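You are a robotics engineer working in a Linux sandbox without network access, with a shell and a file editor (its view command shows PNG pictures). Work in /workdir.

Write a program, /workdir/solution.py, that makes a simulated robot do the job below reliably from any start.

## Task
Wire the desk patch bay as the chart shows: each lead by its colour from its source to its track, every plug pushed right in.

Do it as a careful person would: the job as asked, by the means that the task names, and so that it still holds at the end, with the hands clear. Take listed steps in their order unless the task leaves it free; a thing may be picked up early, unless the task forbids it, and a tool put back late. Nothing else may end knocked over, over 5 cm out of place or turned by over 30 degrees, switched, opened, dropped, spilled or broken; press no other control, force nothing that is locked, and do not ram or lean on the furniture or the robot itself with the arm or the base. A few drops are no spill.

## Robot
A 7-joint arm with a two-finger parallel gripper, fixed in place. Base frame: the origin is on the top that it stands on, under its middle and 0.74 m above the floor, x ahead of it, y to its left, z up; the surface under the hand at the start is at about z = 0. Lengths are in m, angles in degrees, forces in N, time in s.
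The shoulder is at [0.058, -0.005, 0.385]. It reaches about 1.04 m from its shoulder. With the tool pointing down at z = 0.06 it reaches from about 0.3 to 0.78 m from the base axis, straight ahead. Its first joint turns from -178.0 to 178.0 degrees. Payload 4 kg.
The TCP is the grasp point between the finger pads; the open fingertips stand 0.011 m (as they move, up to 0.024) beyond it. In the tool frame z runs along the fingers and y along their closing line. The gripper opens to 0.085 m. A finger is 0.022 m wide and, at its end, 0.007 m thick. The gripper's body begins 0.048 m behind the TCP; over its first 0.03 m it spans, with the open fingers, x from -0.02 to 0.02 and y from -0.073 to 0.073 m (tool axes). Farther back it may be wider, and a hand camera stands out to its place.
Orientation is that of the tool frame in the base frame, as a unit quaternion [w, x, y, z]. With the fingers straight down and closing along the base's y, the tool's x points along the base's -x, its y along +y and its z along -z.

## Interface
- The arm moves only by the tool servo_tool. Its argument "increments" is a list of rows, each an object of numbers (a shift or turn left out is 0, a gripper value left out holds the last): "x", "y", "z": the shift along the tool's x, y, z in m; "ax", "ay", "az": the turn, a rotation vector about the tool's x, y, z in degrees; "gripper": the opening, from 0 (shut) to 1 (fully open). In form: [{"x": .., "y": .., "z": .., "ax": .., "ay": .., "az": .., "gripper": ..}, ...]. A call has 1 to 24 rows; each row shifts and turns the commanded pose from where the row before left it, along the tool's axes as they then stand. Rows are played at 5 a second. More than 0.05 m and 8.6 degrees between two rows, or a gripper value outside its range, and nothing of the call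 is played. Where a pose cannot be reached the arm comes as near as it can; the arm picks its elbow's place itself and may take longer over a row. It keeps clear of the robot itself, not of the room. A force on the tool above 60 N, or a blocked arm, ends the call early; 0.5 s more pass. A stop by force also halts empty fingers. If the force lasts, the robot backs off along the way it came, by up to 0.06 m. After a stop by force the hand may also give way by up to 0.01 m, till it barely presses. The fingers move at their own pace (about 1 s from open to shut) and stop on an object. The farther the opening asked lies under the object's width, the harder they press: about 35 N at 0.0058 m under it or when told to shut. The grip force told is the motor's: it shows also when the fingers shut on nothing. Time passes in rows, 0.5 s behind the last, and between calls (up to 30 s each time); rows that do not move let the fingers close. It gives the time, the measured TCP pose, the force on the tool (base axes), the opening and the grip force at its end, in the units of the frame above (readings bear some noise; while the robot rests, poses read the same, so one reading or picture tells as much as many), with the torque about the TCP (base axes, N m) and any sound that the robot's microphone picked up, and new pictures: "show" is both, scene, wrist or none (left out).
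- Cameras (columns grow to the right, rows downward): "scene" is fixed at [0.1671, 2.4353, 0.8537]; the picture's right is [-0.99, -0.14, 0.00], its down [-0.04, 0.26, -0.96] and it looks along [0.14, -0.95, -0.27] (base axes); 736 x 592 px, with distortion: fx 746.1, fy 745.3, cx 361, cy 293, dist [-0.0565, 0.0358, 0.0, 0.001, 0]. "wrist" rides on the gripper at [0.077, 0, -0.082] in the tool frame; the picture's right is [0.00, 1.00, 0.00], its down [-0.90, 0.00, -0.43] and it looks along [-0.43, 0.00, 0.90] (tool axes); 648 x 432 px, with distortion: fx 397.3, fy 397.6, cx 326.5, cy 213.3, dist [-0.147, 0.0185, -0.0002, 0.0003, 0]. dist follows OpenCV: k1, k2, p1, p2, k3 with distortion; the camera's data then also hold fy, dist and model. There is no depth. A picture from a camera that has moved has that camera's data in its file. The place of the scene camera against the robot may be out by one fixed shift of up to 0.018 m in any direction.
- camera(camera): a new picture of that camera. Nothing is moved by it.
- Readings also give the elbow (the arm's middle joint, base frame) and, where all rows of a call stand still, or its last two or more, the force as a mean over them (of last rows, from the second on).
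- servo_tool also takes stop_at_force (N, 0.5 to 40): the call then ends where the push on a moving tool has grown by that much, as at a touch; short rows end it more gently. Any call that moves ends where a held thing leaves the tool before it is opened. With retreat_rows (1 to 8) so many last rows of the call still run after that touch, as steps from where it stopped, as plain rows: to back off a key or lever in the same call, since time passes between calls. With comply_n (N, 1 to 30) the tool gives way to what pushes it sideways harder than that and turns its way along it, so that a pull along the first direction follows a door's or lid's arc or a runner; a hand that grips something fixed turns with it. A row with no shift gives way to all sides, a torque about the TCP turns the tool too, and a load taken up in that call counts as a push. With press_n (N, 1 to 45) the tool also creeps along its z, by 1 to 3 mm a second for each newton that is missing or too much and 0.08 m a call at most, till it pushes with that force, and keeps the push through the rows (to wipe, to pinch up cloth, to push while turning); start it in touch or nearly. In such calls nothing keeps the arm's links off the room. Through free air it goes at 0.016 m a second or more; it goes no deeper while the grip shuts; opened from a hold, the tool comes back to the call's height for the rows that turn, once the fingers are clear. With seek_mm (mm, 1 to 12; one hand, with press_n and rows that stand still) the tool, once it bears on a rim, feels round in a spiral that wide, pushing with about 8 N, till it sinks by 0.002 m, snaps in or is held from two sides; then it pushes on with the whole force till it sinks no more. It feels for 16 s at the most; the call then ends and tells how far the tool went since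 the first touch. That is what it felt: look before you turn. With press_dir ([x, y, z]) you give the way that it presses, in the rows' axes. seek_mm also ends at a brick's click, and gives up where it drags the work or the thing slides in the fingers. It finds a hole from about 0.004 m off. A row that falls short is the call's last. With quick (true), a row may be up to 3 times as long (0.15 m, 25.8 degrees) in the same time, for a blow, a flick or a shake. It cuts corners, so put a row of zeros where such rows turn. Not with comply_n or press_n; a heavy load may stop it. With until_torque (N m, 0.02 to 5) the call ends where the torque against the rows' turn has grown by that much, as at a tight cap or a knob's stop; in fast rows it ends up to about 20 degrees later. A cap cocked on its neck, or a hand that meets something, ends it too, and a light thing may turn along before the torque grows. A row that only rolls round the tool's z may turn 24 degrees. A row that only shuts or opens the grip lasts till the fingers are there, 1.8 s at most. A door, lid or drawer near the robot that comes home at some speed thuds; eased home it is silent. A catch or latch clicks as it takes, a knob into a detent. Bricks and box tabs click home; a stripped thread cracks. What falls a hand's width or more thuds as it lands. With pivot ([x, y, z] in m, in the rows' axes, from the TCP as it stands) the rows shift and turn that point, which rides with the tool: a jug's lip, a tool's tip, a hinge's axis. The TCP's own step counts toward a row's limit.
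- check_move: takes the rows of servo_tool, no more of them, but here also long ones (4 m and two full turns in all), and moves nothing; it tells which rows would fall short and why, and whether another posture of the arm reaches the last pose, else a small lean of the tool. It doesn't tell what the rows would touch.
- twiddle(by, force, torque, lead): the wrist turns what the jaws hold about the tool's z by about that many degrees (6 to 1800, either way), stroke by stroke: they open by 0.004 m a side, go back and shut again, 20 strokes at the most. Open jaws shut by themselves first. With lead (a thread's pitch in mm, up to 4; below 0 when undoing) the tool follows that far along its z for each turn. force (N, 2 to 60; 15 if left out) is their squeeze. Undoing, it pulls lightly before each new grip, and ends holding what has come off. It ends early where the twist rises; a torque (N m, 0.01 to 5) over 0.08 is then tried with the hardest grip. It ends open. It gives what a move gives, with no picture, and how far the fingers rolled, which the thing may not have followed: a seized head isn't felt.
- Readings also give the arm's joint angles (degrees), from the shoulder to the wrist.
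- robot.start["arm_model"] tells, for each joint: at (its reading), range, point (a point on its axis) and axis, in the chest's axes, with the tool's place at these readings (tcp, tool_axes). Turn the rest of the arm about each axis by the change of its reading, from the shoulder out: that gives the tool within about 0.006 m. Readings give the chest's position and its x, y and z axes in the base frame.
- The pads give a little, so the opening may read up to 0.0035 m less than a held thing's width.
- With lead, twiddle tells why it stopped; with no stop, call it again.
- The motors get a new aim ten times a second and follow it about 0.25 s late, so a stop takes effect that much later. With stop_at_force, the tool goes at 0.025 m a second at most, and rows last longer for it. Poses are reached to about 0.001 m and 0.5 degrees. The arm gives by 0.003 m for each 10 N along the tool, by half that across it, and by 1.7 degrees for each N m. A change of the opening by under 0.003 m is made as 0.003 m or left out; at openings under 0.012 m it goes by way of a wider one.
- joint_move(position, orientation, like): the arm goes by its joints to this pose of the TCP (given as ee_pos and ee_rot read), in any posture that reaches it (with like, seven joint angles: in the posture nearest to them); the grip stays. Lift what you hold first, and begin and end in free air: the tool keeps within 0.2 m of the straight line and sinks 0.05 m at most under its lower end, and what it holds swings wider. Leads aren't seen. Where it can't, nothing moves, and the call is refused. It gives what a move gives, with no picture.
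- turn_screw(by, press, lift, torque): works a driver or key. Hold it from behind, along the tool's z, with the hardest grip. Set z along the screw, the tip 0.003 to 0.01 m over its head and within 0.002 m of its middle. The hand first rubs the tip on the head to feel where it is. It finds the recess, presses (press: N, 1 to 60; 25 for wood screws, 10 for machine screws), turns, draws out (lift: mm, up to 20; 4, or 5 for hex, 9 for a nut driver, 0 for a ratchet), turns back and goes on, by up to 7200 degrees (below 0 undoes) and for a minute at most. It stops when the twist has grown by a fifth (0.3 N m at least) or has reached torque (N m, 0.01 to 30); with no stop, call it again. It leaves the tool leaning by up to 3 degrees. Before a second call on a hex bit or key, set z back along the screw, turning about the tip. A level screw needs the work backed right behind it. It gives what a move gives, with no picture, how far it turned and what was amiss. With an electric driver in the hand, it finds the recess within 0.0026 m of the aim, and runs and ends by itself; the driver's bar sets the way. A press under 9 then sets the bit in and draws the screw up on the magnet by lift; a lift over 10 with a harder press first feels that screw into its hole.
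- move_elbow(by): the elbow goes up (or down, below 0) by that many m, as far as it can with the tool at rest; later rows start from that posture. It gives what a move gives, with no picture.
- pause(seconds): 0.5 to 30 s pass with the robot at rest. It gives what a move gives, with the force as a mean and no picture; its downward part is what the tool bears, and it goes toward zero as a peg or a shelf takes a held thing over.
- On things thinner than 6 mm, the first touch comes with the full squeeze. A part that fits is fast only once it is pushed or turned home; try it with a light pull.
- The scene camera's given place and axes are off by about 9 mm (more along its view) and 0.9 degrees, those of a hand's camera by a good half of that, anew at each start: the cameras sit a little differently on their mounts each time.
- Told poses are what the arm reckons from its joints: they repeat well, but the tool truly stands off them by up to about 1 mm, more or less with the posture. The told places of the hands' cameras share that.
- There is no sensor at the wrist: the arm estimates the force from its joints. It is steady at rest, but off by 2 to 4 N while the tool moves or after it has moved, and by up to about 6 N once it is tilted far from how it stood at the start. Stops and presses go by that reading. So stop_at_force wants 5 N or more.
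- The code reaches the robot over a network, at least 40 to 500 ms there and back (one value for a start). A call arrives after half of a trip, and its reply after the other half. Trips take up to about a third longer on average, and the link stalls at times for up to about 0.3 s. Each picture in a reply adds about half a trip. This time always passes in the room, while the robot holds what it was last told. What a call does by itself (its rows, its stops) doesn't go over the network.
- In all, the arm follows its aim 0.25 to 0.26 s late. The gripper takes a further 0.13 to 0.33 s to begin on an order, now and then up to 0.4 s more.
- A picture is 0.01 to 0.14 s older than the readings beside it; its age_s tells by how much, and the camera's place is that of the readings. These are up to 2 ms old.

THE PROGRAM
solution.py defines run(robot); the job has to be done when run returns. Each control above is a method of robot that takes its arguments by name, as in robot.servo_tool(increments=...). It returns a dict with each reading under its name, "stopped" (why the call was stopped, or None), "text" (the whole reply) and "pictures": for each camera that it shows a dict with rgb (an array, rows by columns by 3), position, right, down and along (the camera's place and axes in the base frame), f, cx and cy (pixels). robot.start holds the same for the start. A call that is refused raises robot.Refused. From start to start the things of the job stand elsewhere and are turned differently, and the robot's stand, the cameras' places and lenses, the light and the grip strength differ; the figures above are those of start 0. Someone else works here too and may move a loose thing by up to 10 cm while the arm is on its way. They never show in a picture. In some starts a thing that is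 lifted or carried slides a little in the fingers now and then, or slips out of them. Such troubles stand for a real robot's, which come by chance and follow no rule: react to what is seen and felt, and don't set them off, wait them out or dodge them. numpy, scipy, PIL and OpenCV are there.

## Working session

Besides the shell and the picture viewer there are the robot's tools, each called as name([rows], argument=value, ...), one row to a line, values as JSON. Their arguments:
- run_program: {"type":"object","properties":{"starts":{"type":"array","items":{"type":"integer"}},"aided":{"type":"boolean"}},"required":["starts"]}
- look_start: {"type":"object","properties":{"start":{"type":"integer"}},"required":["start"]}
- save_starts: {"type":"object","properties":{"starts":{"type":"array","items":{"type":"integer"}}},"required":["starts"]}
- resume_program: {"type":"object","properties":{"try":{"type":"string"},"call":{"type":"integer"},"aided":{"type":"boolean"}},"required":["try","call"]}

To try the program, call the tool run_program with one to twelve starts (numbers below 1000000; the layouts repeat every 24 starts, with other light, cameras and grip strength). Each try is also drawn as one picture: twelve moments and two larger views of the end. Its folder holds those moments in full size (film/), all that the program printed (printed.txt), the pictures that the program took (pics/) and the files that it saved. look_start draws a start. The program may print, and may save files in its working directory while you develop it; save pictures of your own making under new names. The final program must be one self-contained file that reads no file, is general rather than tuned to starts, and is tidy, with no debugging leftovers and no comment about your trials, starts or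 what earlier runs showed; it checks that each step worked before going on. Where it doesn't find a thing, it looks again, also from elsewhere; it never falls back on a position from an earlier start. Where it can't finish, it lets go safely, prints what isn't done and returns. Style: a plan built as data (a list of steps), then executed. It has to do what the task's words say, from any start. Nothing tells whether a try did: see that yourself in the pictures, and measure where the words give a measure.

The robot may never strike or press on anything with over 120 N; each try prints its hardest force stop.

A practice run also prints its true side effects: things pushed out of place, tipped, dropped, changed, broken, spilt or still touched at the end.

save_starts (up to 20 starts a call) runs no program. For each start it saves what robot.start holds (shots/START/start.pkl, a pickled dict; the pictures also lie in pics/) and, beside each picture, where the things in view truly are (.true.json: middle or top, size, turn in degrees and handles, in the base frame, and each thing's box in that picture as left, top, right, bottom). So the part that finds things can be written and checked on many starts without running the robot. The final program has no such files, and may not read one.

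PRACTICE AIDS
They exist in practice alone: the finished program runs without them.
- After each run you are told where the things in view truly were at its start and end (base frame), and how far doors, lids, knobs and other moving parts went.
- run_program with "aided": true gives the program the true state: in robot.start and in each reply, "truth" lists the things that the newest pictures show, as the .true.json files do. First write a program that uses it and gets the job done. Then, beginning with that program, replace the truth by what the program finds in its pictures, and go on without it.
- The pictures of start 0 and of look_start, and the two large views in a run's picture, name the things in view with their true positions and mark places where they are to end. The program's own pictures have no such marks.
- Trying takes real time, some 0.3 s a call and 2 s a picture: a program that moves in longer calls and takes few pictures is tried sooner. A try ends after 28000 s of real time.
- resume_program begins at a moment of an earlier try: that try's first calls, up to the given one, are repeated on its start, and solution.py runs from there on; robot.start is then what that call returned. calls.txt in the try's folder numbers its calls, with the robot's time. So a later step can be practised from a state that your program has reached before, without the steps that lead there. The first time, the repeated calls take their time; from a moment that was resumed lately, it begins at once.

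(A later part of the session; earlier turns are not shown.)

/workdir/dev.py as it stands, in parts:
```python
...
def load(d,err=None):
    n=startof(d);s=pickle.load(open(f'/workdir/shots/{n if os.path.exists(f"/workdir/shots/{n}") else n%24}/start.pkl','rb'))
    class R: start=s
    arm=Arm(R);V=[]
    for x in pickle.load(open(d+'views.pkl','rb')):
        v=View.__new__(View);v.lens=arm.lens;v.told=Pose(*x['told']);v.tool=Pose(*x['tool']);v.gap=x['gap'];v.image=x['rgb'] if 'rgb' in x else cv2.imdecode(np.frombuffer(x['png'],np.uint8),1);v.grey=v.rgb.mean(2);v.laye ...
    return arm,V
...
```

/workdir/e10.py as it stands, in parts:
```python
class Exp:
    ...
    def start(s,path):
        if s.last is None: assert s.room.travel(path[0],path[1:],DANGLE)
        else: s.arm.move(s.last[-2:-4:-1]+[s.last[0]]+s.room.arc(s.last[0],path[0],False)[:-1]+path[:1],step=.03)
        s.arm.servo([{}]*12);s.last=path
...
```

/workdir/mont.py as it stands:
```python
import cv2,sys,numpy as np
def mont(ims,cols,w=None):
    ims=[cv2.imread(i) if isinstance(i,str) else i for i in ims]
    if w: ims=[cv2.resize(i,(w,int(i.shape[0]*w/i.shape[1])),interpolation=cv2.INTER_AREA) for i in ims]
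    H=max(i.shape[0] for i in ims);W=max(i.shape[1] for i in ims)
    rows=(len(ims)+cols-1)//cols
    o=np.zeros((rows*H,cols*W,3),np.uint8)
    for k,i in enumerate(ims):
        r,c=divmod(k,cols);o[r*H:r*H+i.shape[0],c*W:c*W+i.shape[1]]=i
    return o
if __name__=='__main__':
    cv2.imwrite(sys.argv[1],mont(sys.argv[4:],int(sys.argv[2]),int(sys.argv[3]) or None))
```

```bash
cd /workdir && ls shots | tr '\n' ' '; ls runs | tr '\n' ' '; cat dev.py | head -60; cat pv.py; cat src/g_room.py
```

```text
0 1 10 11 12 13 14 15 16 17 18 19 2 20 21 22 23 3 31 4 41 43 45 46 47 5 6 61 62 63 64 65 66 7 8 9 002_start1 004_start13 005_start13 006_start13 007_start13 008_start13 009_start13 010_start0 011_start1 012_start1 013_start1 014_start1 015_start1 016_start11 016_start2 016_start23 016_start4 016_start7 016_start8 017_start1 018_start1 019_start0 019_start1 019_start10 019_start11 019_start2 019_start3 019_start4 019_start5 019_start6 019_start7 019_start8 019_start9 020_start0 020_start1 021_start0 021_start1 022_start0 022_start1 022_start10 022_start2 022_start4 022_start5 022_start7 022_start8 023_start0 023_start1 023_start10 023_start2 023_start4 023_start5 023_start7 023_start8 024_start0 024_start1 024_start4 025_start1 025_start8 026_start0 026_start1 026_start2 026_start5 026_start7 026_start8 027_start12 027_start13 027_start14 027_start15 027_start16 027_start17 027_start18 027_start19 027_start20 027_start21 027_start22 027_start23 028_start21 029_start0 029_start1 029_start2 029_start4 029_start5 029_start8 030_start2 030_start5 030_start7 031_start5 031_start7 032_start2 032_start4 032_start5 032_start7 033_start10 033_start2 033_start4 033_start7 034_start10 034_start15 034_start9 035_start0 035_start1 035_start10 035_start2 035_start7 035_start8 037_start12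 037_start13 037_start14 037_start15 037_start16 037_start18 037_start20 037_start3 037_start4 037_start5 037_start6 037_start9 038_start0 039_start11 039_start13 039_start2 039_start8 040_start13 040_start2 040_start6 040_start8 041_start13 041_start2 041_start6 041_start8 042_start12 042_start13 042_start19 042_start2 042_start6 042_start9 043_start0 043_start13 043_start18 043_start2 043_start6 043_start9 044_start11 045_start31 045_start41 045_start43 045_start45 045_start46 045_start47 047_start41 048_start41 048_start43 048_start45 048_start9 049_start48 049_start49 049_start50 049_start51 049_start52 049_start53 050_start54 050_start55 050_start56 050_start57 050_start58 050_start60 051_start50 051_start55 052_start11 052_start50 052_start55 053_start61 053_start62 053_start63 053_start64 053_start65 053_start66 from core import *
import pickle,glob,os,time
from mont import mont
np.set_printoptions(precision=4,suppress=True,linewidth=170)
def lastrun(k=-1): return sorted(glob.glob('/workdir/runs/*/'))[k]
def startof(d): return int(d.rstrip('/').split('start')[-1].split('_')[0])
def load(d,err=None):
    n=startof(d);s=pickle.load(open(f'/workdir/shots/{n if os.path.exists(f"/workdir/shots/{n}") else n%24}/start.pkl','rb'))
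    class R: start=s
    arm=Arm(R);V=[]
    for x in pickle.load(open(d+'views.pkl','rb')):
        v=View.__new__(View);v.lens=arm.lens;v.told=Pose(*x['told']);v.tool=Pose(*x['tool']);v.gap=x['gap'];v.image=x['rgb'] if 'rgb' in x else cv2.imdecode(np.frombuffer(x['png'],np.uint8),1);v.grey=v.rgb.mean(2);v.layers={};V.append(v)
    return arm,V
def tri(vs,px):
    A=np.zeros((3,3));b=np.zeros(3)
    for v,p in zip(vs,px):
        r=unit(v.rays(np.array(p,float)));M=np.eye(3)-np.outer(r,r);A+=M;b+=M@v.camera.p
    return np.linalg.solve(A,b)
def bgr(v): return v.rgb[...,::-1].astype(np.uint8).copy()
def world(d,first=3):
    """rebuilds calibration, sight, planner from a run's views"""
    arm,V=load(d)
    import re
    L=open(d+'log.txt').read()
    idx=lambda name:int(re.search(r'view (\d+)',L[L.index('> '+name):]).group(1))
    a,b=idx('measure_the_bay'),idx('survey_the_table')
    fr=[f for f in map(find_bay,V[:a]) if f][0]
    fr=facing_front(calibrate(arm.lens,V[:a],fr)[0],V[:a])
    ch=find_chart(V[a-1],fr)
    if not ch or not read_chart(V[a-1],ch[1],table_grey(V[:a],fr)): fr=Pose(fr.p,turn(UP,180)@fr.R);ch=find_chart(V[a-1],fr);print('flipped',d)
    grey=table_grey(V[:a],fr)
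    fr,n=calibrate(arm.lens,V[a:b],fr)
    room=Room(arm);room.solids.update(chart_solids(ch[0]));room.add_bay(fr)
    sight=Sight(fr,room,grey);room.front=-fr.R[:,1]
    return arm,V,room,sight,Planner(room,sight)
def lastof(s,pre=''): return sorted(glob.glob(f'/workdir/runs/{pre}*_start{s}/'))[-1]
def state(d,n):
    arm,V,room,sight,pl=world(d)
    S=pickle.load(open(d+'state%d.pkl'%n,'rb'))
    arm.pose=Pose(*S['pose']);arm.gap=S['gap'];arm.angles=S['angles'];room.pegs.update(S['pegs']);room.tethers=S['tethers'];room.cords=S['cords'];pl.taken=S['taken']
    return arm,V[:S['nviews']],room,sight,pl,S
def layout(s):
    b,c,e=pickle.load(open('/workdir/lay24.pkl','rb'))[s]
    class R: start=pickle.load(open(f'/workdir/shots/{s}/start.pkl','rb'))
    arm=Arm(R);arm.lens.error=Pose(*e);arm.gap=OPEN;room=Room(arm);room.solids.update(chart_solids(Pose(*c)));room.add_bay(Pose(*b))
    sight=Sight(Pose(*b),room,np.ones(3,np.float32));pl=Planner(room,sight);pl.taken=np.zeros((300,300),bool)
    W={'red':[2,0],'orange':[3,5],'yellow':[0,1],'green':[4,2],'blue':[1,3],'white':[5,4]}
    E=sorted((tuple(sorted(zip((TRACK,SOURCE),w),key=pl.nearness,reverse=True)) for w in W.values()),key=lambda e:pl.nearness(e[0]))
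    return arm,room,sight,pl,E
def name(pl,e): return 'TS'[e[0]]+str(e[1] if pl.side>0 else 5-e[1])
import json
def fromfiles(run,s):
    """arm, views by call number, room, sight, planner from a run without trace"""
    d=f'/workdir/runs/{run}_start{s}/pics/';st=pickle.load(open(f'/workdir/shots/{s%24}/start.pkl','rb'))
    class R: start=st
    arm=Arm(R)
    j=json.load(open(d+'000_wrist.json'));j['rgb']=np.zeros((432,648,3));told=arm.lens.told_mount;arm.lens=Lens(j,arm.pose);arm.lens.told_mount=told
    def view(n,gap=OPEN):
        j=json.load(open(d+'%03d_wrist.json'%n));j['rgb']=cv2.imread(d+'%03d_wrist.png'%n)[...,::-1]
        return View(arm.lens,j,Lens.told(j)@told.inverse(),gap)
# pv.py run start cols scale from to [every] : montage of a run's saved pictures by call number
import sys,glob,cv2,os,numpy as np
from mont import mont
run,s,cols,scale,a,b=sys.argv[1],sys.argv[2],int(sys.argv[3]),float(sys.argv[4]),int(sys.argv[5]),int(sys.argv[6]);ev=int(sys.argv[7]) if len(sys.argv)>7 else 1
d=f'runs/{run}_start{s}/pics/';ns=sorted(int(os.path.basename(f).split('_')[0]) for f in glob.glob(d+'*_wrist.png'));ns=[n for n in ns if a<=n<=b][::ev];ims=[]
for n in ns:
    im=cv2.resize(cv2.imread(d+'%03d_wrist.png'%n),None,fx=scale,fy=scale,interpolation=cv2.INTER_AREA);cv2.putText(im,str(n),(3,14),0,.5,(0,255,255),1);ims.append(im)
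print(len(ns));cv2.imwrite('v/a.png',mont(ims,cols))

# ---------------------------------------------------------------- free room and routes

PLATE = Box((-0.15, -0.22, 0.065), (0.12, 0.22, 0.1))
DANGLE = 0.33
PEG = np.outer([0.0, 0.009, 0.018, 0.028, 0.038], UP)


def nearest(points, things):
    """By point: how far it is from the points of these things."""
    return cKDTree(np.concatenate([[UP * 9.0], *things])).query(points)[0]


class Room:
    """What the hand has to keep clear of: solids, standing plugs, and the cables between them."""

    def __init__(self, arm):
        self.arm = arm
        shoulder = arm.joints.shoulder
        self.solids = {"plate": PLATE,
                       "column": Box(flat(shoulder) - [0.05, 0.05, 0], shoulder + [0.05, 0.05, 0.06])}
        self.pegs, self.cords, self.tethers = {}, {}, {}
        self.shapes = {}
        self.front = np.zeros(3)
        self.perch = flat(shoulder) + unit(flat(arm.pose.p - shoulder)) * 0.46

    def add_bay(self, bay):
        self.solids.update(bay_solids(bay))
        foot, self.front = flat(self.arm.joints.shoulder), -bay.R[:, 1]
        self.perch = foot + unit(flat(bay.out((-0.1 * np.sign(bay.into(foot)[0]), -0.25, 0.0))) - foot) * 0.46

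    def leads(self):
        return [*self.pegs.values(), *self.cords.values(), *self.tethers.values()]

    def shape(self, gap):
        """The hand's boxes, and points on the outlines of its fingers and of the rest."""
        key = round(gap, 3)
        if key not in self.shapes:
            boxes = hand_boxes(key)
            self.shapes[key] = boxes, [np.concatenate([box.edges(0.012) for box in part])
                                       for part in (boxes[:4], boxes[4:])]
        return self.shapes[key]

    def clearance(self, p, R, gap):
        """By pose: the room round the fingers (the table left out), and round the rest of the hand."""
        result = []
        for k, outline in enumerate(self.shape(gap)[1]):
            points = outline @ R.transpose(0, 2, 1) + p[:, None]
            least = points[..., 2].min(1) if k else np.full(len(p), 1.0)
            for solid in self.solids.values():
                least = np.minimum(least, solid.distance(points).min(1))
            result.append(least)
        if "chart" in self.solids:
            joints = self.arm.joints
            wrist = p - joints.hand * R[:, :, 2]
            forearm = wrist + np.multiply.outer((0.0, 0.08, 0.16), unit(joints.shoulder + UP * 0.2 - wrist))
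            result[1] = np.minimum(result[1], self.solids["chart"].distance(forearm).min(0) - 0.065)
        return result

    def distances(self, p, R, gap, things):
        """By pose and by point of these things: its distance from the hand."""
        points = np.concatenate([[UP * 9.0], *things])
        local = (points - p[:, None]) @ R
        return np.min([box.distance(local) for box in self.shape(gap)[0]], 0)

    def brush(self, p, R, gap):
        """By pose: how much the hand is in the way of the cables."""
        return np.sqrt(ramp(self.distances(p, R, gap, self.cords.values()), 0.015, -0.01).sum(1) + 1) - 1

    def passable(self, path, gap, hang, things):
        """Whether a path is within easy reach and free."""
        p, R = stacked(along_path(path, 0.025, 8))
        ease = self.arm.joints.ease(p, R)
        return ease.min() >= min(0.0, ease[0] - 2, ease[-1] - 2) and self.free(p, R, gap, hang, things)

    def free(self, p, R, gap, hang, things):
        """Whether the hand, and what hangs so far below it, keep their distance at these poses."""
        rooms = [(np.minimum(np.minimum(*self.clearance(p, R, gap)), p[:, 2] - PAD_END), 0.025),
                 (self.distances(p, R, gap, things).min(1), 0.035)]
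        if hang:
            below = p[:, None] - UP * np.linspace(0.05, hang - 0.03, 10)[:, None]
            rooms += [(nearest(below, things).min(1), 0.09), (self.solids["bay"].distance(below).min(1), 0.06),
                      (self.solids["column"].distance(below).min(1), 0.09)]
        return all(room.min() >= min(margin, room[0] - 0.004, room[-1] - 0.004) for room, margin in rooms)

    def eased(self, path):
        """The path with the hand leaning in or out where the arm would not reach it well."""
        joints, leans = self.arm.joints, np.arange(-40, 41, 10)
        options = [Pose(pose.p, turn(np.cross(UP, pose.p - joints.shoulder), lean) @ pose.R)
                   for pose in path for lean in leans]
        cost = joints.strain(*stacked(options)).reshape(len(path), -1) + np.abs(leans) / 20
        return [options[k * len(leans) + best] for k, best in enumerate(cost.argmin(1))]

    def raised(self, pose, height, hang=0.0):
        """The pose lifted to a height, and drawn in or out to where the arm reaches it well.

        With a dangling lead the hand also comes upright, as far as the wrist allows.
        """
        joints = self.arm.joints
        pose = pose + UP * max(height - pose.p[2], 0.0)
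        if hang:
            down = unit(unit(flat(pose.p - joints.shoulder)) * 0.55 * ramp(height, 0.42, 0.6) - UP)
            pose = Pose(pose.p, turn(np.cross(pose.R[:, 2], down), between(pose.R[:, 2], down)) @ pose.R)
        wrist = pose.p - joints.hand * pose.R[:, 2] - joints.shoulder
        near, far = (np.sqrt(max(r ** 2 - wrist[2] ** 2, 0.03)) for r in (0.36, 0.69))
        near = max(near, 0.1 + np.sqrt(max(joints.lower ** 2 - (joints.upper - wrist[2]) ** 2, 0.0)))
        out = np.linalg.norm(wrist[:2])
        pose = pose + unit(flat(wrist)) * (np.clip(out, near, far) - out)
        return pose if joints.ease(*stacked([pose]))[0] > 2 else self.eased([pose])[0]

    def arc(self, start, goal, long_way):
        """Poses from start to goal that carry the wrist round the robot and turn the hand evenly."""
        joints = self.arm.joints

        def parts(pose):
            wrist = pose.p - joints.hand * pose.R[:, 2] - joints.shoulder
            R = turn(UP, -bearing(wrist)) @ pose.R
            tilt = unit(np.cross(-UP, R[:, 2])) * between(-UP, R[:, 2])
            yaw = bearing(Rotation.from_rotvec(-tilt, degrees=True).apply(R[:, 0]))
            return np.array([bearing(wrist), yaw, *tilt, np.linalg.norm(wrist[:2]), wrist[2]])

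        first = parts(start)
        change = parts(goal) - first
        change[:2] = wrap(change[:2])
        change[1] -= 360 * np.sign(change[1]) * long_way
        count = max(int(np.abs(change[:5]).max() // 30) + 1, 4)
        poses = []
        for v in first + np.arange(1, count + 1)[:, None] / count * change:
            R = (turn(UP, v[0]) @ Rotation.from_rotvec(v[2:5], degrees=True).as_matrix()
                 @ axes(-UP, heading(v[1])))
            wrist = joints.shoulder + heading(v[0]) * v[5] + UP * v[6]
            poses.append(Pose(wrist + joints.hand * R[:, 2], R))
        return poses

    def routes(self, start, goal, gap, hang):
        """Yields free paths from start to goal, the lowest and most direct first.

        Last come those that brush past cables on the way up or down.
        """
        leads, pegs, brushing = self.leads(), self.pegs.values(), []
        shapes = [(height, 0.0, 0.0) for height in (0.0, 0.16, 0.3, 0.42)]
        if hang:
            shapes = [(hang + extra, bow, hang) for extra in (0.04, 0.11, 0.18) for bow in (0.0, 0.08, 0.16)]
            shapes += [(hang + extra, 0.08, 0.0) for extra in (0.18, 0.11, 0.04)]
        for (height, bow, below), long_way in itertools.product(shapes, (False, True)):
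            a, b = (self.raised(q, height, hang) if height else q for q in (start, goal))
            arc = self.arc(a, b, long_way)
            arc = [pose + self.front * bow * np.sin(np.pi * (k + 1) / len(arc)) for k, pose in enumerate(arc)]
            if self.passable([start, a, *arc, goal], gap, below, leads):
                yield long_way, [a, *arc, goal]
            elif height >= 0.3:
                brushing.append((long_way, [a, *arc], below))
        for long_way, top, below in brushing:
            if self.passable(top, gap, below, leads) and all(
                    self.passable(leg, gap, 0.0, pegs) for leg in ([start, top[0]], [top[-1], goal])):
                yield long_way, [*top, goal]

    def best_routes(self, start, goal, gap, hang):
        """Yields a few of the routes, those that turn the hand the long way round last."""
        later, count = [], 0
        for long_way, route in self.routes(start, goal, gap, hang):
            count += not long_way
            if long_way:
                later.append(route)
            elif count <= 3:
                yield route
            if count >= 3 and len(later) >= 3:
                break
        yield from later[:3]

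    def drive(self, goal, then, hang, margin=0.0):
        """Goes to goal without a change of posture, if the poses in then can follow."""
        arm = self.arm
        for _ in range(2):
            route = next((route for route in self.best_routes(arm.pose, goal, arm.gap, hang)
                          if arm.can_follow([*route, *then], margin)), None)
            if route is None:
                break
            if arm.follow(route, step=0.025 if hang else 0.045):
                return True
        return False

    def perched(self, pose):
        """The pose in free air where the arm may swing to another posture, turned like this one."""
        turned = bearing(self.perch - self.arm.joints.shoulder) - bearing(pose.p - self.arm.joints.shoulder)
        return Pose(self.perch + UP * 0.45, axes(-UP, heading(bearing(pose.R[:, 1]) + 90 + turned)))

    def travel(self, goal, then=(), hang=0.0):
        """Goes to goal in a posture from which the poses in then can be followed.

        hang is the length of what dangles from the hand.
        """
        for margin in (COMFORT, 0.0) if then else (0.0,):
            postures = (posture for perch in (self.raised(goal, 0.42, hang), self.perched(goal))
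                        for route in self.best_routes(perch, goal, self.arm.gap, hang)
                        for posture in self.arm.joints.postures([perch, *route, *then], margin))
            if self.drive(goal, then, hang, margin) or any(self.swing(posture, hang) and self.drive(goal, then, hang)
                                                           for posture in itertools.islice(postures, 2)):
                return True
        return False

    def swing(self, posture, hang):
        """Lifts the hand and goes by the joints to a posture, if the way there is free."""
        arm, joints = self.arm, self.arm.joints
        if arm.pose.p[2] < 0.4:
            arm.follow([arm.pose + UP * 0.06 * (arm.pose.p[2] < 0.25), self.raised(arm.pose, 0.45, hang)], step=0.03)
        for stops in joints.ways(arm.angles, posture, bearing(self.perch - joints.shoulder)):
            legs = zip([arm.angles, *stops], stops)
            p, R = stacked([joints.chain(q)[0] for a, b in legs for q in joints.line(a, b, 5)])
            lowest = min(p[0, 2] - 0.03, 0.36 if hang else 0.2)
            if p[:, 2].min() > lowest and self.free(p, R, arm.gap, 0.0, self.leads()):
                return [arm.swing(stop) for stop in stops][-1]
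        return False

    def onward(self, grip, path):
        """The poses from a grip to the end of a path, with a dangling lead and in one posture."""
        for route in self.best_routes(grip.lifted, path[0], 2 * grip.radius, DANGLE):
            poses = [grip.lifted, *route, *path[1:]]
            if self.arm.joints.manage([grip.before, grip.pose, *poses]):
                return poses
        return None

    def viewpoints(self, target, distances, elevations):
        """Free and reachable tool poses that see target above the fingers, the nearest first."""
        arm = self.arm
        poses = []
        for distance, elevation, side, roll in itertools.product(
                distances, np.radians(elevations), np.arange(0.0, 360.0, 30.0), np.arange(0.0, 360.0, 45.0)):
            way = heading(side) * np.cos(elevation) + UP * np.sin(elevation)
            eye, up = target + way * distance, turn(way, roll) @ -unit(heading(side) - way * (way @ heading(side)))
            if not any(solid.hides(eye, target + way * 0.02) for solid in self.solids.values()):
                poses.append(arm.aimed(eye, target - up * distance * 0.15, up))
        if not poses:
            return []
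        p, R = stacked(poses)
        strain = arm.joints.strain(p, R, arm.angles[5] < 0)
        keep = np.flatnonzero((strain < 3) & (p[:, 2] > 0.08) & (R[:, 2, 2] < -0.4))
        cost = (strain + np.linalg.norm(p - arm.pose.p, axis=1) / 0.5
                + [pose.angle_to(arm.pose) / 120 for pose in poses])
        keep = keep[np.argsort(cost[keep])][:250]
        if len(keep):
            room = np.minimum(np.minimum(*self.clearance(p[keep], R[keep], arm.gap)),
                              self.distances(p[keep], R[keep], arm.gap, self.leads()).min(1))
            keep = keep[room > 0.04]
        return [poses[k] for k in keep]
```

```bash
cd /workdir && python3 - <<'E'
import pickle,glob,os,numpy as np,cv2
from mont import mont
ss=sorted(int(x) for x in os.listdir('shots'))
for s in ss:
    st=pickle.load(open(f'shots/{s}/start.pkl','rb'))
    print(s,st['chest position'],np.round(st['ee_pos'],3),np.round(st['pictures']['scene']['position'],2),st['joint angles'])
print(st.keys());print(st['text'])
ims=[]
for s in [13,61,15,63,62,14,64,16,65,17,66,18]:
    im=cv2.imread(f'shots/{s}/pics/000_scene.png');im=cv2.resize(im,(480,386),interpolation=cv2.INTER_AREA);cv2.putText(im,str(s),(3,24),0,.8,(0,255,255),2);ims.append(im)
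cv2.imwrite('v/a.png',mont(ims,4))
E
```

```text
0 [0.0002, 0.0, 0.3849] [0.449 0.1   0.363] [0.17 2.44 0.85] [-18.6, 20.9, -45.0, 95.9, 15.6, 69.7, 150.0]
1 [0.0002, 0.0001, 0.3848] [ 0.252 -0.367  0.305] [ 0.4  -0.49  0.69] [-58.7, 20.2, 5.1, 101.4, -2.0, 58.5, -115.5]
2 [0.0001, -0.0, 0.3848] [ 0.504 -0.202  0.317] [ 0.06 -0.63  0.7 ] [-1.0, 31.5, 37.8, 86.5, -20.0, 68.9, -138.0]
3 [-0.0, -0.0, 0.3849] [ 0.524 -0.113  0.328] [-0.49 -1.89  1.39] [17.8, 32.8, 51.6, 87.7, -26.5, 72.4, -142.6]
4 [0.0001, -0.0, 0.3848] [0.245 0.366 0.28 ] [-1.56  1.71  1.45] [56.2, 22.3, -9.1, 104.2, 4.3, 53.8, 112.8]
5 [-0.0001, -0.0001, 0.3849] [0.34  0.246 0.357] [-1.68  2.25  1.47] [28.8, 12.7, -14.9, 102.0, 3.5, 65.8, 135.2]
6 [-0.0001, 0.0001, 0.3848] [ 0.49  -0.236  0.362] [-0.15  1.03  1.23] [-11.5, 27.8, 27.8, 80.6, -13.0, 74.8, -140.0]
7 [0.0001, -0.0, 0.3848] [ 0.569 -0.008  0.285] [-1.24  0.97  1.2 ] [-35.6, 53.1, -72.2, 82.6, 50.6, 80.4, 142.3]
8 [-0.0, 0.0, 0.3848] [ 0.463 -0.285  0.339] [-1.88  2.64  1.24] [-22.3, 28.5, 21.1, 82.6, -10.6, 70.7, -135.5]
9 [-0.0, -0.0001, 0.3848] [0.421 0.343 0.308] [ 0.56 -0.92  1.53] [36.5, 31.0, -11.1, 83.9, 6.2, 65.7, 131.4]
10 [-0.0, 0.0001, 0.3849] [0.262 0.367 0.341] [ 1.18 -1.2   1.04] [57.4, 18.7, -4.7, 96.3, 1.7, 65.0, 117.4]
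11 [-0.0, -0.0001, 0.3848] [0.451 0.092 0.363] [0.23 0.64 0.69] [-20.1, 21.0, -45.5, 95.9, 15.9, 69.7, 150.9]
12 [-0.0, 0.0001, 0.3849] [0.494 0.227 0.301] [0.39 0.65 0.53] [8.9, 33.2, -30.2, 85.9, 17.5, 65.7, 137.8]
13 [0.0002, 0.0001, 0.3849] [0.495 0.207 0.307] [0.07 0.49 0.53] [3.5, 33.0, -35.3, 86.9, 20.1, 66.5, 137.4]
14 [0.0001, 0.0001, 0.3848] [0.278 0.381 0.253] [ 0.23 -0.48  0.69] [54.6, 27.7, -7.7, 101.2, 4.5, 51.4, 115.8]
15 [-0.0001, -0.0001, 0.3849] [0.175 0.526 0.267] [0.39 0.65 0.69] [80.4, 37.6, 5.0, 79.1, -3.4, 63.3, 105.1]
16 [-0.0002, 0.0, 0.3848] [0.436 0.291 0.27 ] [0.06 0.63 0.7 ] [29.1, 31.0, -13.1, 92.2, 7.9, 57.8, 135.6]
17 [0.0, -0.0001, 0.3849] [ 0.37  -0.229  0.312] [-1.6   1.71  1.54] [-21.2, 16.7, 20.0, 106.3, -6.8, 58.2, -136.0]
18 [-0.0001, -0.0001, 0.3848] [0.453 0.039 0.356] [ 0.03 -1.59  1.12] [-35.4, 24.6, -58.0, 97.5, 22.0, 70.2, 152.1]
19 [0.0001, -0.0001, 0.3847] [-0.027  0.525  0.268] [0.39 0.49 0.69] [97.5, 37.0, -3.1, 80.3, 2.1, 62.7, 79.2]
20 [-0.0001, -0.0002, 0.3848] [0.51  0.154 0.267] [ 0.52 -0.97  1.43] [-6.6, 36.9, -41.1, 91.8, 26.7, 61.5, 138.2]
21 [-0.0, -0.0001, 0.3847] [0.446 0.299 0.362] [0.4  0.5  0.69] [29.8, 27.1, -12.6, 79.9, 5.9, 73.6, 137.3]
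22 [0.0001, 0.0001, 0.3848] [ 0.409 -0.357  0.286] [-0.18  0.89  1.17] [-43.0, 31.7, 4.6, 86.3, -2.8, 62.0, -132.0]
23 [-0.0001, -0.0001, 0.3848] [ 0.58  -0.066  0.27 ] [-1.51  1.92  1.58] [18.7, 41.4, 46.5, 83.4, -31.0, 68.6, -148.0]
31 [0.0002, 0.0001, 0.3849] [0.482 0.032 0.332] [-1.34  1.25  1.41] [-37.8, 35.6, -68.0, 95.3, 34.4, 72.9, 142.9]
41 [-0.0001, -0.0, 0.3848] [ 0.413 -0.211  0.297] [-1.62  1.72  1.5 ] [-10.9, 21.6, 27.3, 103.3, -11.5, 57.9, -137.2]
43 [0.0, 0.0, 0.385] [0.009 0.497 0.331] [0.22 0.64 0.69] [92.0, 29.5, -5.8, 81.3, 3.0, 69.2, 81.7]
45 [0.0001, 0.0, 0.3848] [0.466 0.28  0.334] [ 1.14 -0.79  1.56] [21.7, 30.0, -20.6, 82.1, 10.8, 69.8, 136.6]
46 [-0.0, 0.0001, 0.3848] [0.403 0.114 0.353] [0.55 2.95 1.39] [-23.2, 17.7, -53.0, 103.7, 15.4, 66.3, 145.1]
47 [0.0002, 0.0, 0.3848] [0.522 0.115 0.335] [0.4  0.49 0.69] [-18.4, 37.0, -55.9, 84.8, 31.1, 74.7, 139.7]
61 [0.0001, -0.0001, 0.3848] [-0.065  0.454  0.334] [0.39 0.5  0.69] [97.4, 26.2, -11.8, 86.7, 5.6, 67.7, 69.8]
62 [-0.0, 0.0001, 0.3849] [0.333 0.283 0.322] [-1.69  1.19  1.39] [39.3, 17.0, -8.4, 103.0, 2.8, 60.2, 131.3]
63 [-0.0002, -0.0001, 0.3847] [-0.134  0.452  0.355] [-2.27  0.14  1.54] [96.7, 29.9, -26.9, 79.6, 13.5, 73.7, 55.7]
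64 [0.0001, 0.0001, 0.385] [0.469 0.229 0.29 ] [-1.54  1.03  1.59] [10.9, 30.9, -27.9, 91.5, 15.9, 61.5, 136.8]
65 [-0.0, 0.0001, 0.3846] [0.39  0.158 0.273] [-1.94  2.56  1.17] [-3.1, 21.9, -37.3, 111.9, 16.7, 51.6, 137.4]
66 [0.0, 0.0001, 0.3849] [ 0.444 -0.314  0.324] [-0.3  -1.87  0.86] [-30.3, 29.2, 14.5, 83.6, -7.6, 68.1, -134.2]
dict_keys(['stopped', 'text', 'time_s', 'ee_pos', 'ee_rot', 'wrist_force', 'ft_torque', 'finger_gap', 'grip_force', 'joint angles', 'elbow', 'chest position', 'chest axes', 'pictures', 'arm_model'])
time_s: 0.0
ee_pos: [0.4438, -0.3138, 0.3242]
ee_rot: [0.0, 0.0, 1.0, 0.0]
wrist_force: [0.0, 0.0, 0.0]
ft_torque: [0.0, 0.0, 0.0]
finger_gap: 0.0851
grip_force: 0.1
joint angles: [-30.3, 29.2, 14.5, 83.6, -7.6, 68.1, -134.2]
elbow: [0.236, -0.1092, 0.751]
chest position: [0.0, 0.0001, 0.3849]
chest axes: [[1.0, 0.0, 0.0], [0.0, 1.0, 0.0], [0.0, 0.0, 1.0]]
```

View /workdir/v/a.png

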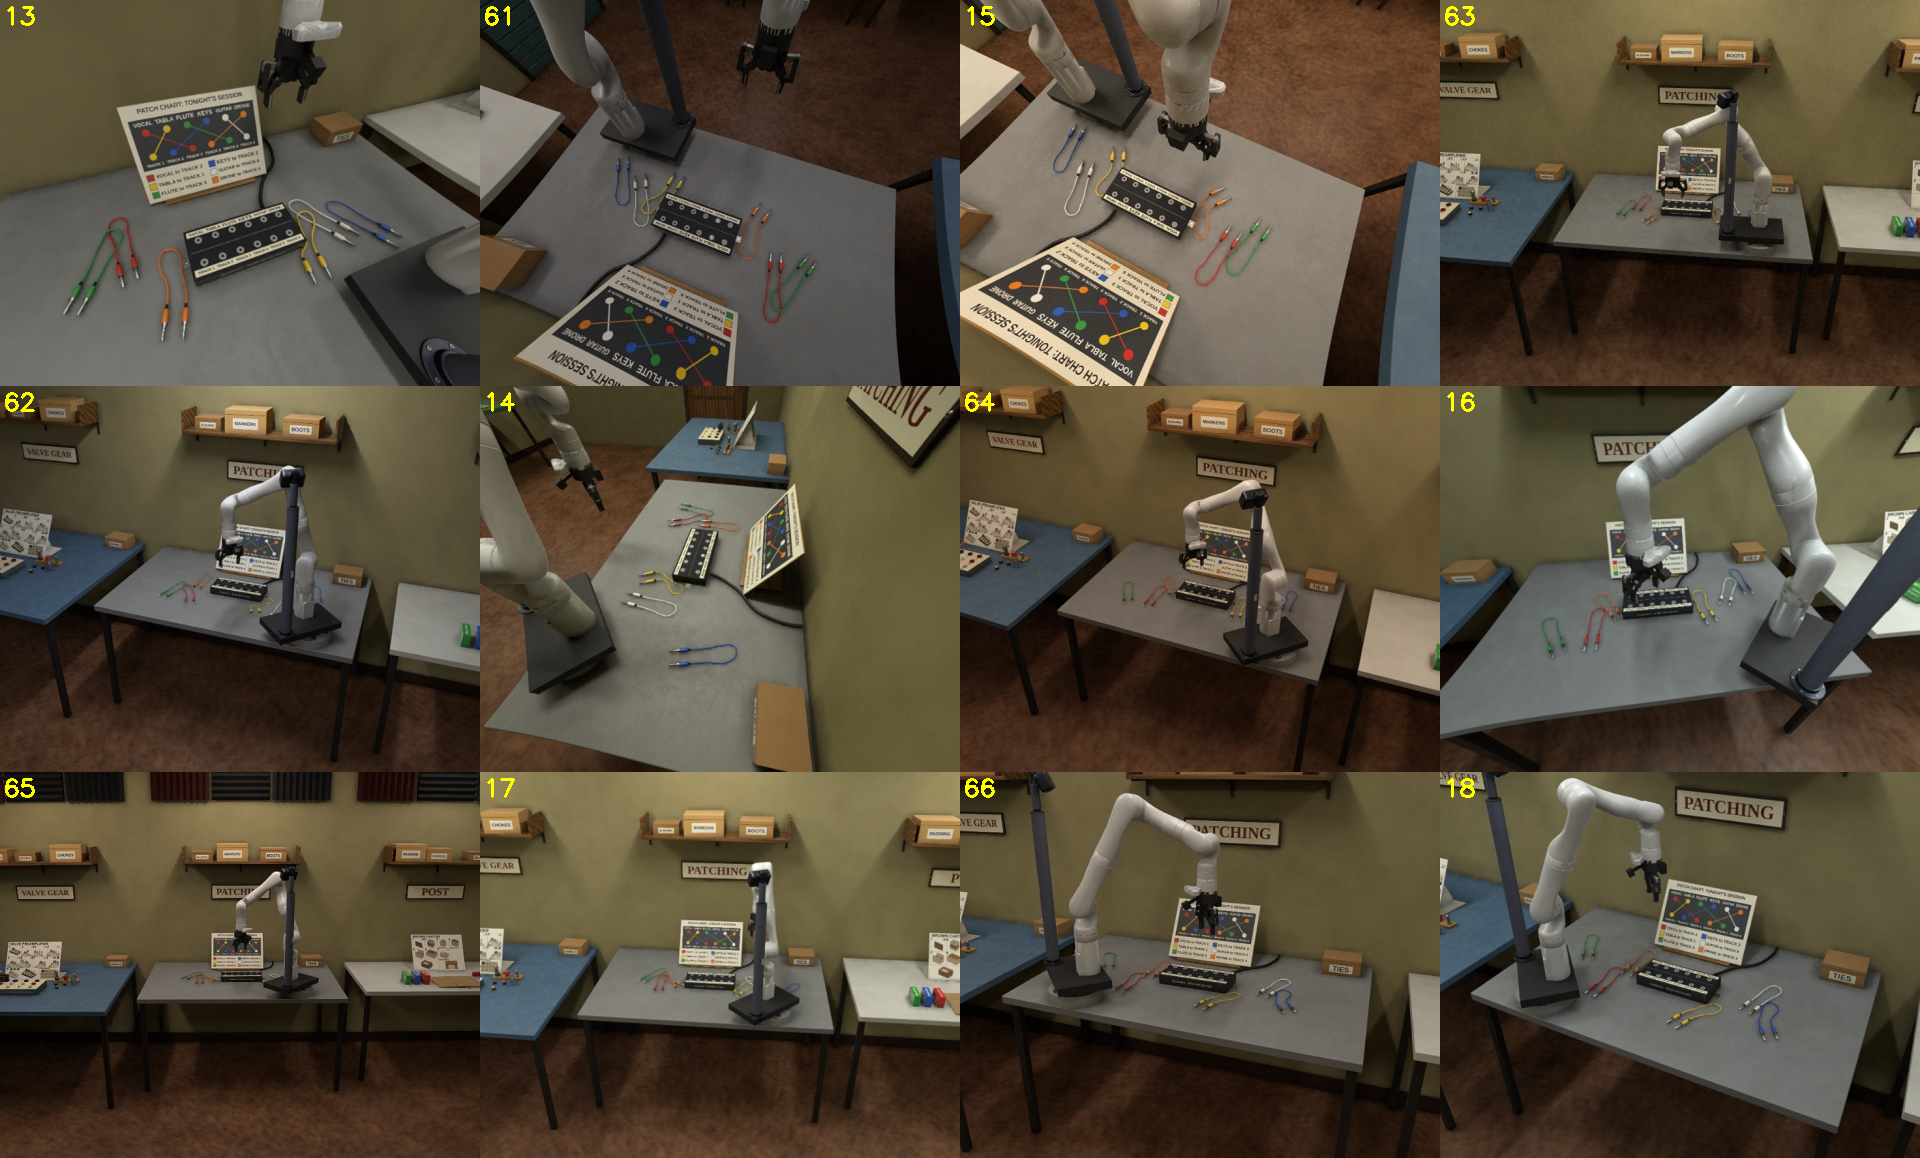

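```bash
cd /workdir && cat src/i_job.py | sed -n 1,330p
```

```text
# ---------------------------------------------------------------- the job

SHOULDER = TIP + BARREL - SHAFT
# The fingertips' lowest edge while the hand holds a plug upright, in the tool's frame.
CORNER = np.array([PAD_HALF, 0.0, PAD_END])


class Job:
    def __init__(self, robot):
        self.arm = Arm(robot)
        self.room = Room(self.arm)
        self.views = []
        self.bay = self.sight = self.planner = self.holding = None
        self.wiring, self.last_seen, self.proud = {}, {}, {}
        self.has_room = set()

    # ---- looking

    def look(self):
        self.views = self.views[-39:] + [self.arm.look()]
        return self.views[-1]

    def look_round(self, target, distance, elevations, count):
        """Pictures of target from several sides."""
        views = []
        for _ in range(count):
            views += filter(None, [self.look_at(target, (distance, distance * 1.2), elevations, views)])
        return views

    def map_table(self, colour):
        """Notes where the table is bare, but for this lead and for what hangs over it."""
        views = [view for view in self.views if view.camera.p[2] > 0.2][-16:]
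        self.planner.map_table(views, [colour, *self.room.cords])

    def survey_the_cables(self):
        room, views = self.room, self.look_round(self.bay.out((0.0, -0.04, 0.03)), 0.38, (45, 60, 80), 4)
        room.cords.clear()
        room.tethers.clear()
        for colour in self.wiring:
            if self.plugged(colour):
                (room.tethers if self.plugged(colour) == 1 else room.cords)[colour] = self.sight.cable(views, colour)
        self.planner.known.clear()

    def look_at(self, target, distances, elevations, unlike=()):
        """A picture of target from another side than those in unlike, or None."""
        mount = self.arm.lens.mount
        sides = [view.camera.p - target for view in unlike]
        poses = [pose for pose in self.room.viewpoints(target, distances, elevations)
                 if all(between((pose @ mount).p - target, side) > 25 for side in sides)]
        if len(sides) > 1:
            poses.sort(key=lambda pose: abs(between((pose @ mount).p - target, np.cross(*sides[-2:])) - 90) < 18)
        for pose in poses[:12:3]:
            if self.room.travel(pose):
                return self.look()
        return None

    def find_the_bay(self):
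        arm, foot = self.arm, flat(self.arm.joints.shoulder)
        arm.open_to(OPEN)
        first = bearing(arm.pose.p - foot) / 2
        for reach, swing in itertools.product((0.33, 0.5, 0.2), (0, 35, -35, 70, -70)):
            way = heading(first + swing)
            if self.room.travel(arm.aimed(foot + way * 0.4 + UP * 0.62, foot + way * reach, way)):
                self.bay = find_bay(self.look())
                if self.bay:
                    return
        raise Halted("the patch bay was not found")

    def read_the_chart(self):
        self.look_at(self.bay.p, (0.5,), (70, 85), self.views[-1:])
        self.bay = facing_front(calibrate(self.arm.lens, self.views, self.bay)[0], self.views)
        tried = []
        for flip in (0, 0, 0, 180, 180, 180):
            bay = Pose(self.bay.p, turn(UP, flip) @ self.bay.R)
            target, mount = bay.out((0.0, 0.3, 0.12)), self.arm.lens.mount
            poses = [pose for pose in self.room.viewpoints(target, (0.45, 0.55), (50, 65))
                     if between(flat(target - (pose @ mount).p), bay.R[:, 1]) < 50 and pose.p[2] > 0.35
                     and abs(pose.R[:, 1] @ bay.R[:, 0]) > 0.75
                     and all(pose.angle_to(other) > 20 for other in tried)]
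            if not any(self.room.travel(pose) for pose in poses[:4]):
                continue
            tried.append(self.arm.pose)
            found = find_chart(self.look(), bay)
            grey = table_grey(self.views, bay)
            self.wiring = found and read_chart(self.views[-1], found[1], grey)
            if self.wiring:
                self.bay = bay
                self.room.solids.update(chart_solids(found[0]))
                self.room.add_bay(bay)
                self.sight = Sight(bay, self.room, grey)
                return
        raise Halted("the chart could not be read")

    def measure_the_bay(self):
        """Takes close pictures with the hand turned and tilted, to fix the sockets and the camera."""
        arm, views = self.arm, []
        poses = self.room.viewpoints(self.bay.p, (0.26,), (50, 65, 85))
        while poses and len(views) < 6:
            apart = [min([pose.angle_to(view.tool) for view in views] + [70]) for pose in poses]
            pose = poses.pop(int(np.argmax(np.array(apart) - 0.15 * np.arange(len(poses)))))
            if self.room.travel(pose):
                views.append(self.look())
        self.bay, count = calibrate(arm.lens, views, self.bay)
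        if count < 24:
            raise Halted("too few sockets were seen")
        self.room.add_bay(self.bay)
        self.sight.bay = self.bay
        self.planner = Planner(self.room, self.sight)

    def look_over_table(self):
        places = ((-0.33, -0.1), (0.0, -0.2), (0.33, -0.05))
        views = [self.look_at(self.planner.spot(x, y), (0.55,), (55, 70, 85)) for x, y in places]
        return list(filter(None, views))

    def survey_the_table(self):
        views = self.look_over_table()
        for colour in self.wiring:
            plugs = self.sight.plugs(views, colour, self.is_loose)
            if plugs:
                self.last_seen[colour] = np.mean([plug.middle for plug in plugs[:2]], 0)

    def ends(self, colour):
        """A lead's two sockets, the one that is nearer to the robot first."""
        return tuple(sorted(zip((TRACK, SOURCE), self.wiring[colour]), key=self.planner.nearness, reverse=True))

    def order(self):
        """The leads from the far end of the bay on, so that the arm need not reach over any."""
        return sorted(self.wiring, key=lambda colour: self.planner.nearness(self.ends(colour)[0]))

    def plugged(self, colour):
        return sum(socket in self.room.pegs for socket in self.ends(colour))

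    def is_loose(self, place):
        """Whether a plug there would be a loose one on the table or the bay."""
        x, y, _ = self.bay.into(place)
        return abs(x) < 0.75 and -0.45 < y < 0.35 and all(
            np.linalg.norm(points[2] - place) > 0.018 for points in self.room.pegs.values())

    def find(self, colour):
        """The loose plugs of a colour that two close pictures agree on; searches if need be."""
        places = [self.last_seen[colour]] if colour in self.last_seen else []
        sweep = [self.bay.out((x, y, -BAY_HEIGHT)) for y in (-0.15, 0.1) for x in (0.0, -0.35, 0.35)]
        while places or sweep:
            if not places:
                view = self.look_at(sweep.pop(0), (0.5,), (55, 70, 85))
                places = [plug.middle for plug in self.sight.plugs([view], colour, self.is_loose)] if view else []
                continue
            place, views = places.pop(0), []
            for _ in range(4):
                views += filter(None, [self.look_at(place, (0.3, 0.36), (45, 60, 75, 88), views)])
                plugs = self.sight.plugs(views, colour, self.is_loose) if views else []
                sure = [plug for plug in plugs if sum(self.sight.shows(view, colour, plug) for view in views) > 1][:2]
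                if plugs:
                    place = self.last_seen[colour] = np.mean([plug.at(-0.03) for plug in sure or plugs[:2]], 0)
                if len(sure) >= (1 if len(views) > 2 else 2 - self.plugged(colour)):
                    return sure, views
                if len(views) > 1 and not plugs:
                    break
        raise Halted(f"no loose {colour} plug was found")

    def trace(self, colour, plugs, views):
        """The cable from each plug on; adds pictures to the views until they show most of it."""
        middle = np.mean([plug.at(-0.08) for plug in plugs], 0)
        for last in (False, False, True):
            strands = [self.sight.strand(views, colour, plug) for plug in plugs]
            if last or np.mean([piece.score > 1.5 for strand in strands for piece in strand]) > 0.8:
                return strands
            views += filter(None, [self.look_at(middle, (0.38, 0.44), (55, 70, 85), views[-2:])])

    # ---- handling

    def take(self, colour, grip, views, then=()):
        """Closes in on a grip by eye and pinches there; None if the arm can't get there."""
        arm = self.arm
        if not self.room.travel(grip.before, [grip.pose, *then]):
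            return None
        self.planner.shunned.append(grip)
        grip = self.checked(colour, grip, views)
        if grip is None:
            raise Halted(f"the {colour} lead is not where it was")
        arm.move([grip.pose + grip.side * 0.016], step=0.015)
        grip = self.checked(colour, grip, self.views[-1:]) or grip
        free = arm.force
        arm.move([grip.pose + grip.side * 0.012, grip.pose], step=0.006)
        arm.move([grip.pose])
        if arm.force[2] - free[2] > 12:
            raise Halted("the fingers came down on something")
        arm.open_to(0.0)
        if not (-0.0037 if grip.reach else -0.0015) < arm.gap - 2 * grip.radius < 0.002:
            raise Halted(f"the fingers shut to {arm.gap * 1000:.1f} mm")
        self.planner.shunned.pop()
        grip.held = grip.plug.moved(arm.pose.inverse())
        self.holding = colour, grip
        return grip

    def checked(self, colour, grip, views):
        """The grip as a new picture from close by corrects it; None if that doesn't show the lead."""
        view = self.look()
        if grip.reach:
            across = grip.plug.middle + np.outer(np.arange(-0.009, 0.0091, 0.001), grip.pose.R[:, 1])
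            if self.sight.read(view, colour, across)[:, 0].max() > 0.4:
                return grip
        else:
            for others in (views, []):
                plug = self.sight.settle([*others, view, view], colour, grip.plug.skewed(-grip.skew))
                if self.sight.shows(view, colour, plug):
                    return grip.fitted(plug)
        return None

    def measure_held(self, doubt, known=None):
        """Looks how the plug lies between the pads; it is expected as last seen, or as known."""
        colour, grip = self.holding
        view = self.look()
        if self.arm.gap < PLUG_RADIUS:
            raise Halted(f"the {colour} plug has slipped out")
        grip.held = in_hand(view, known or grip.held, doubt)
        return grip.held

    def let_go(self):
        """Opens the fingers and draws the hand back and up."""
        arm, self.holding = self.arm, None
        arm.open_to(RELEASE)
        arm.shift(-0.03 * arm.pose.R[:, 2], 0.015)
        arm.shift(UP * 0.06 - 0.04 * arm.pose.R[:, 2], 0.025)
        arm.open_to(OPEN)

    def pick_up(self, colour, views, choices):
        """Lifts a lead by the first of the (grip, path) choices that the arm can do; returns that grip."""
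        routed = [(grip, self.room.onward(grip, path)) for grip, path in choices]
        for grip, then in [choice for choice in routed if choice[1]] + [(g, [g.lifted]) for g, _ in routed[:2]]:
            if self.take(colour, grip, views, then):
                self.arm.move([self.holding[1].lifted], step=0.02)
                return grip
        return None

    def fetch(self, colour, aside=None):
        """Takes a lead any way it can, and lays it where a plug can be gripped for its socket."""
        self.look_over_table()
        plugs, views = self.find(colour)
        strands = self.trace(colour, plugs, views)
        self.map_table(colour)
        grips = self.planner.any_grips(plugs, strands, views)
        for grip in grips[:2] + grips[2:20:5]:
            lanes = self.planner.lanes(grip, aside)
            if self.pick_up(colour, views, [(grip, lane) for lane in lanes[:4]]):
                return self.lay_down(colour, grip, lanes)
        raise Halted(f"the {colour} lead can't be reached")

    def lay_down(self, colour, grip, lanes):
        for lane in lanes[:8]:
            if self.room.travel(lane[0], lane[1:], DANGLE):
                self.arm.servo([{}] * 8)
                self.arm.move(lane[1:], step=0.015)
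                self.last_seen[colour] = flat(lane[0 if grip.reach else -1].p)
                return self.let_go()
        raise Halted(f"there is no way to a free place for the {colour} lead")

    def lay_back(self, colour, paths):
        """Lays the held plug of a lead whose other one is plugged in down at its rest."""
        for path in paths[:20]:
            if self.arm.can_follow(path):
                self.arm.move(path, step=0.02, angle=6)
                self.planner.tried_rests.append(path[-1].p)
                self.last_seen[colour] = flat(path[-1].p)
                return self.let_go()
        raise Halted(f"there is no way back to the {colour} plug's rest")

    def put_down(self):
        """Frees the hand after a step that did not work; a held lead is laid down first."""
        arm = self.arm
        if self.holding and self.arm.servo([{}])["finger_gap"] > CABLE_RADIUS / 2:
            colour, grip = self.holding
            try:
                if self.plugged(colour):
                    return self.lay_back(colour, self.planner.returns(arm.pose, grip, self.ends(colour)))
                self.map_table(colour)
                return self.lay_down(colour, grip, self.planner.lanes(grip))
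            except Halted:
                arm.shift(UP * min(0.07 - arm.pose.p[2], 0.0), 0.02, stop_at_force=8)
        self.let_go()

    def recover(self):
        """Gets ready for another try after a step that did not work."""
        for action in (self.put_down, self.survey_the_cables)[:1 + bool(self.room.pegs)]:
            with contextlib.suppress(Halted, self.arm.robot.Refused):
                action()

    def make_room(self, colour):
        """Moves other leads off the place where this one's second plug is to wait."""
        ends, planner = self.ends(colour), self.planner
        curl = planner.curls(ends)[0]
        rests = planner.first_choices(ends, curl, planner.usual_entries(ends[0], 40))
        spare = min(rests)[1] in SPARE_WAYS
        view = self.look_at(planner.spot(0.3, 0.05) if spare else planner.spot(-0.05, -0.2), (0.5,), (65, 85))
        others = [other for other in self.wiring if view and other != colour and not self.plugged(other)]
        choices = []
        for cost, degrees, _ in rests:
            patch = planner.patch(ends[0], curl, degrees)
            litter = [other for other in others if self.sight.read(view, other, patch)[..., 0].mean() > 0.006]
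            choices.append((cost + 2 * len(litter), litter, degrees))
        _, litter, degrees = min(choices)
        for other in litter:
            self.fetch(other, planner.rest(ends[0], curl, degrees).middle)
        self.has_room.add(colour)

    def first_end(self, colour):
        """Puts one of a lead's plugs into the nearer socket, and lays the other one down in front."""
        ends, planner = self.ends(colour), self.planner
        for attempt in range(4):
            plugs, views = self.find(colour)
            strands = self.trace(colour, plugs, views)
            self.map_table(colour)
            curls, plans = planner.curls(ends), []
            for plug, strand in zip(plugs, strands):
                curl = planner.curl(strand)
                if curl in curls or attempt > 2:
                    curl = curl if curl in curls else curls[0]
                    plans += [(grip.cost + plan[0] + ((grip.angle - 38) / 12) ** 2, curl, grip, plan[3])
                              for grip in planner.plug_grips(plug, views)[:6] if grip.cost < 5 + 3 * attempt
                              for plan in planner.to_first(ends, curl, grip.angle)]
            plans.sort(key=lambda plan: plan[0])
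            taken = self.pick_up(colour, views, [plan[2:] for plan in plans[:4]])
            if not taken:
                self.fetch(colour)
                continue
            curl = next(plan[1] for plan in plans if plan[2] is taken)
            for _, rest, facing, path in planner.to_first(ends, curl, None, self.measure_held(4.0), 16):
                if self.room.travel(path[0], [*path[1:], path[-1] + UP * -0.04], DANGLE):
                    self.arm.servo([{}] * 12)
```

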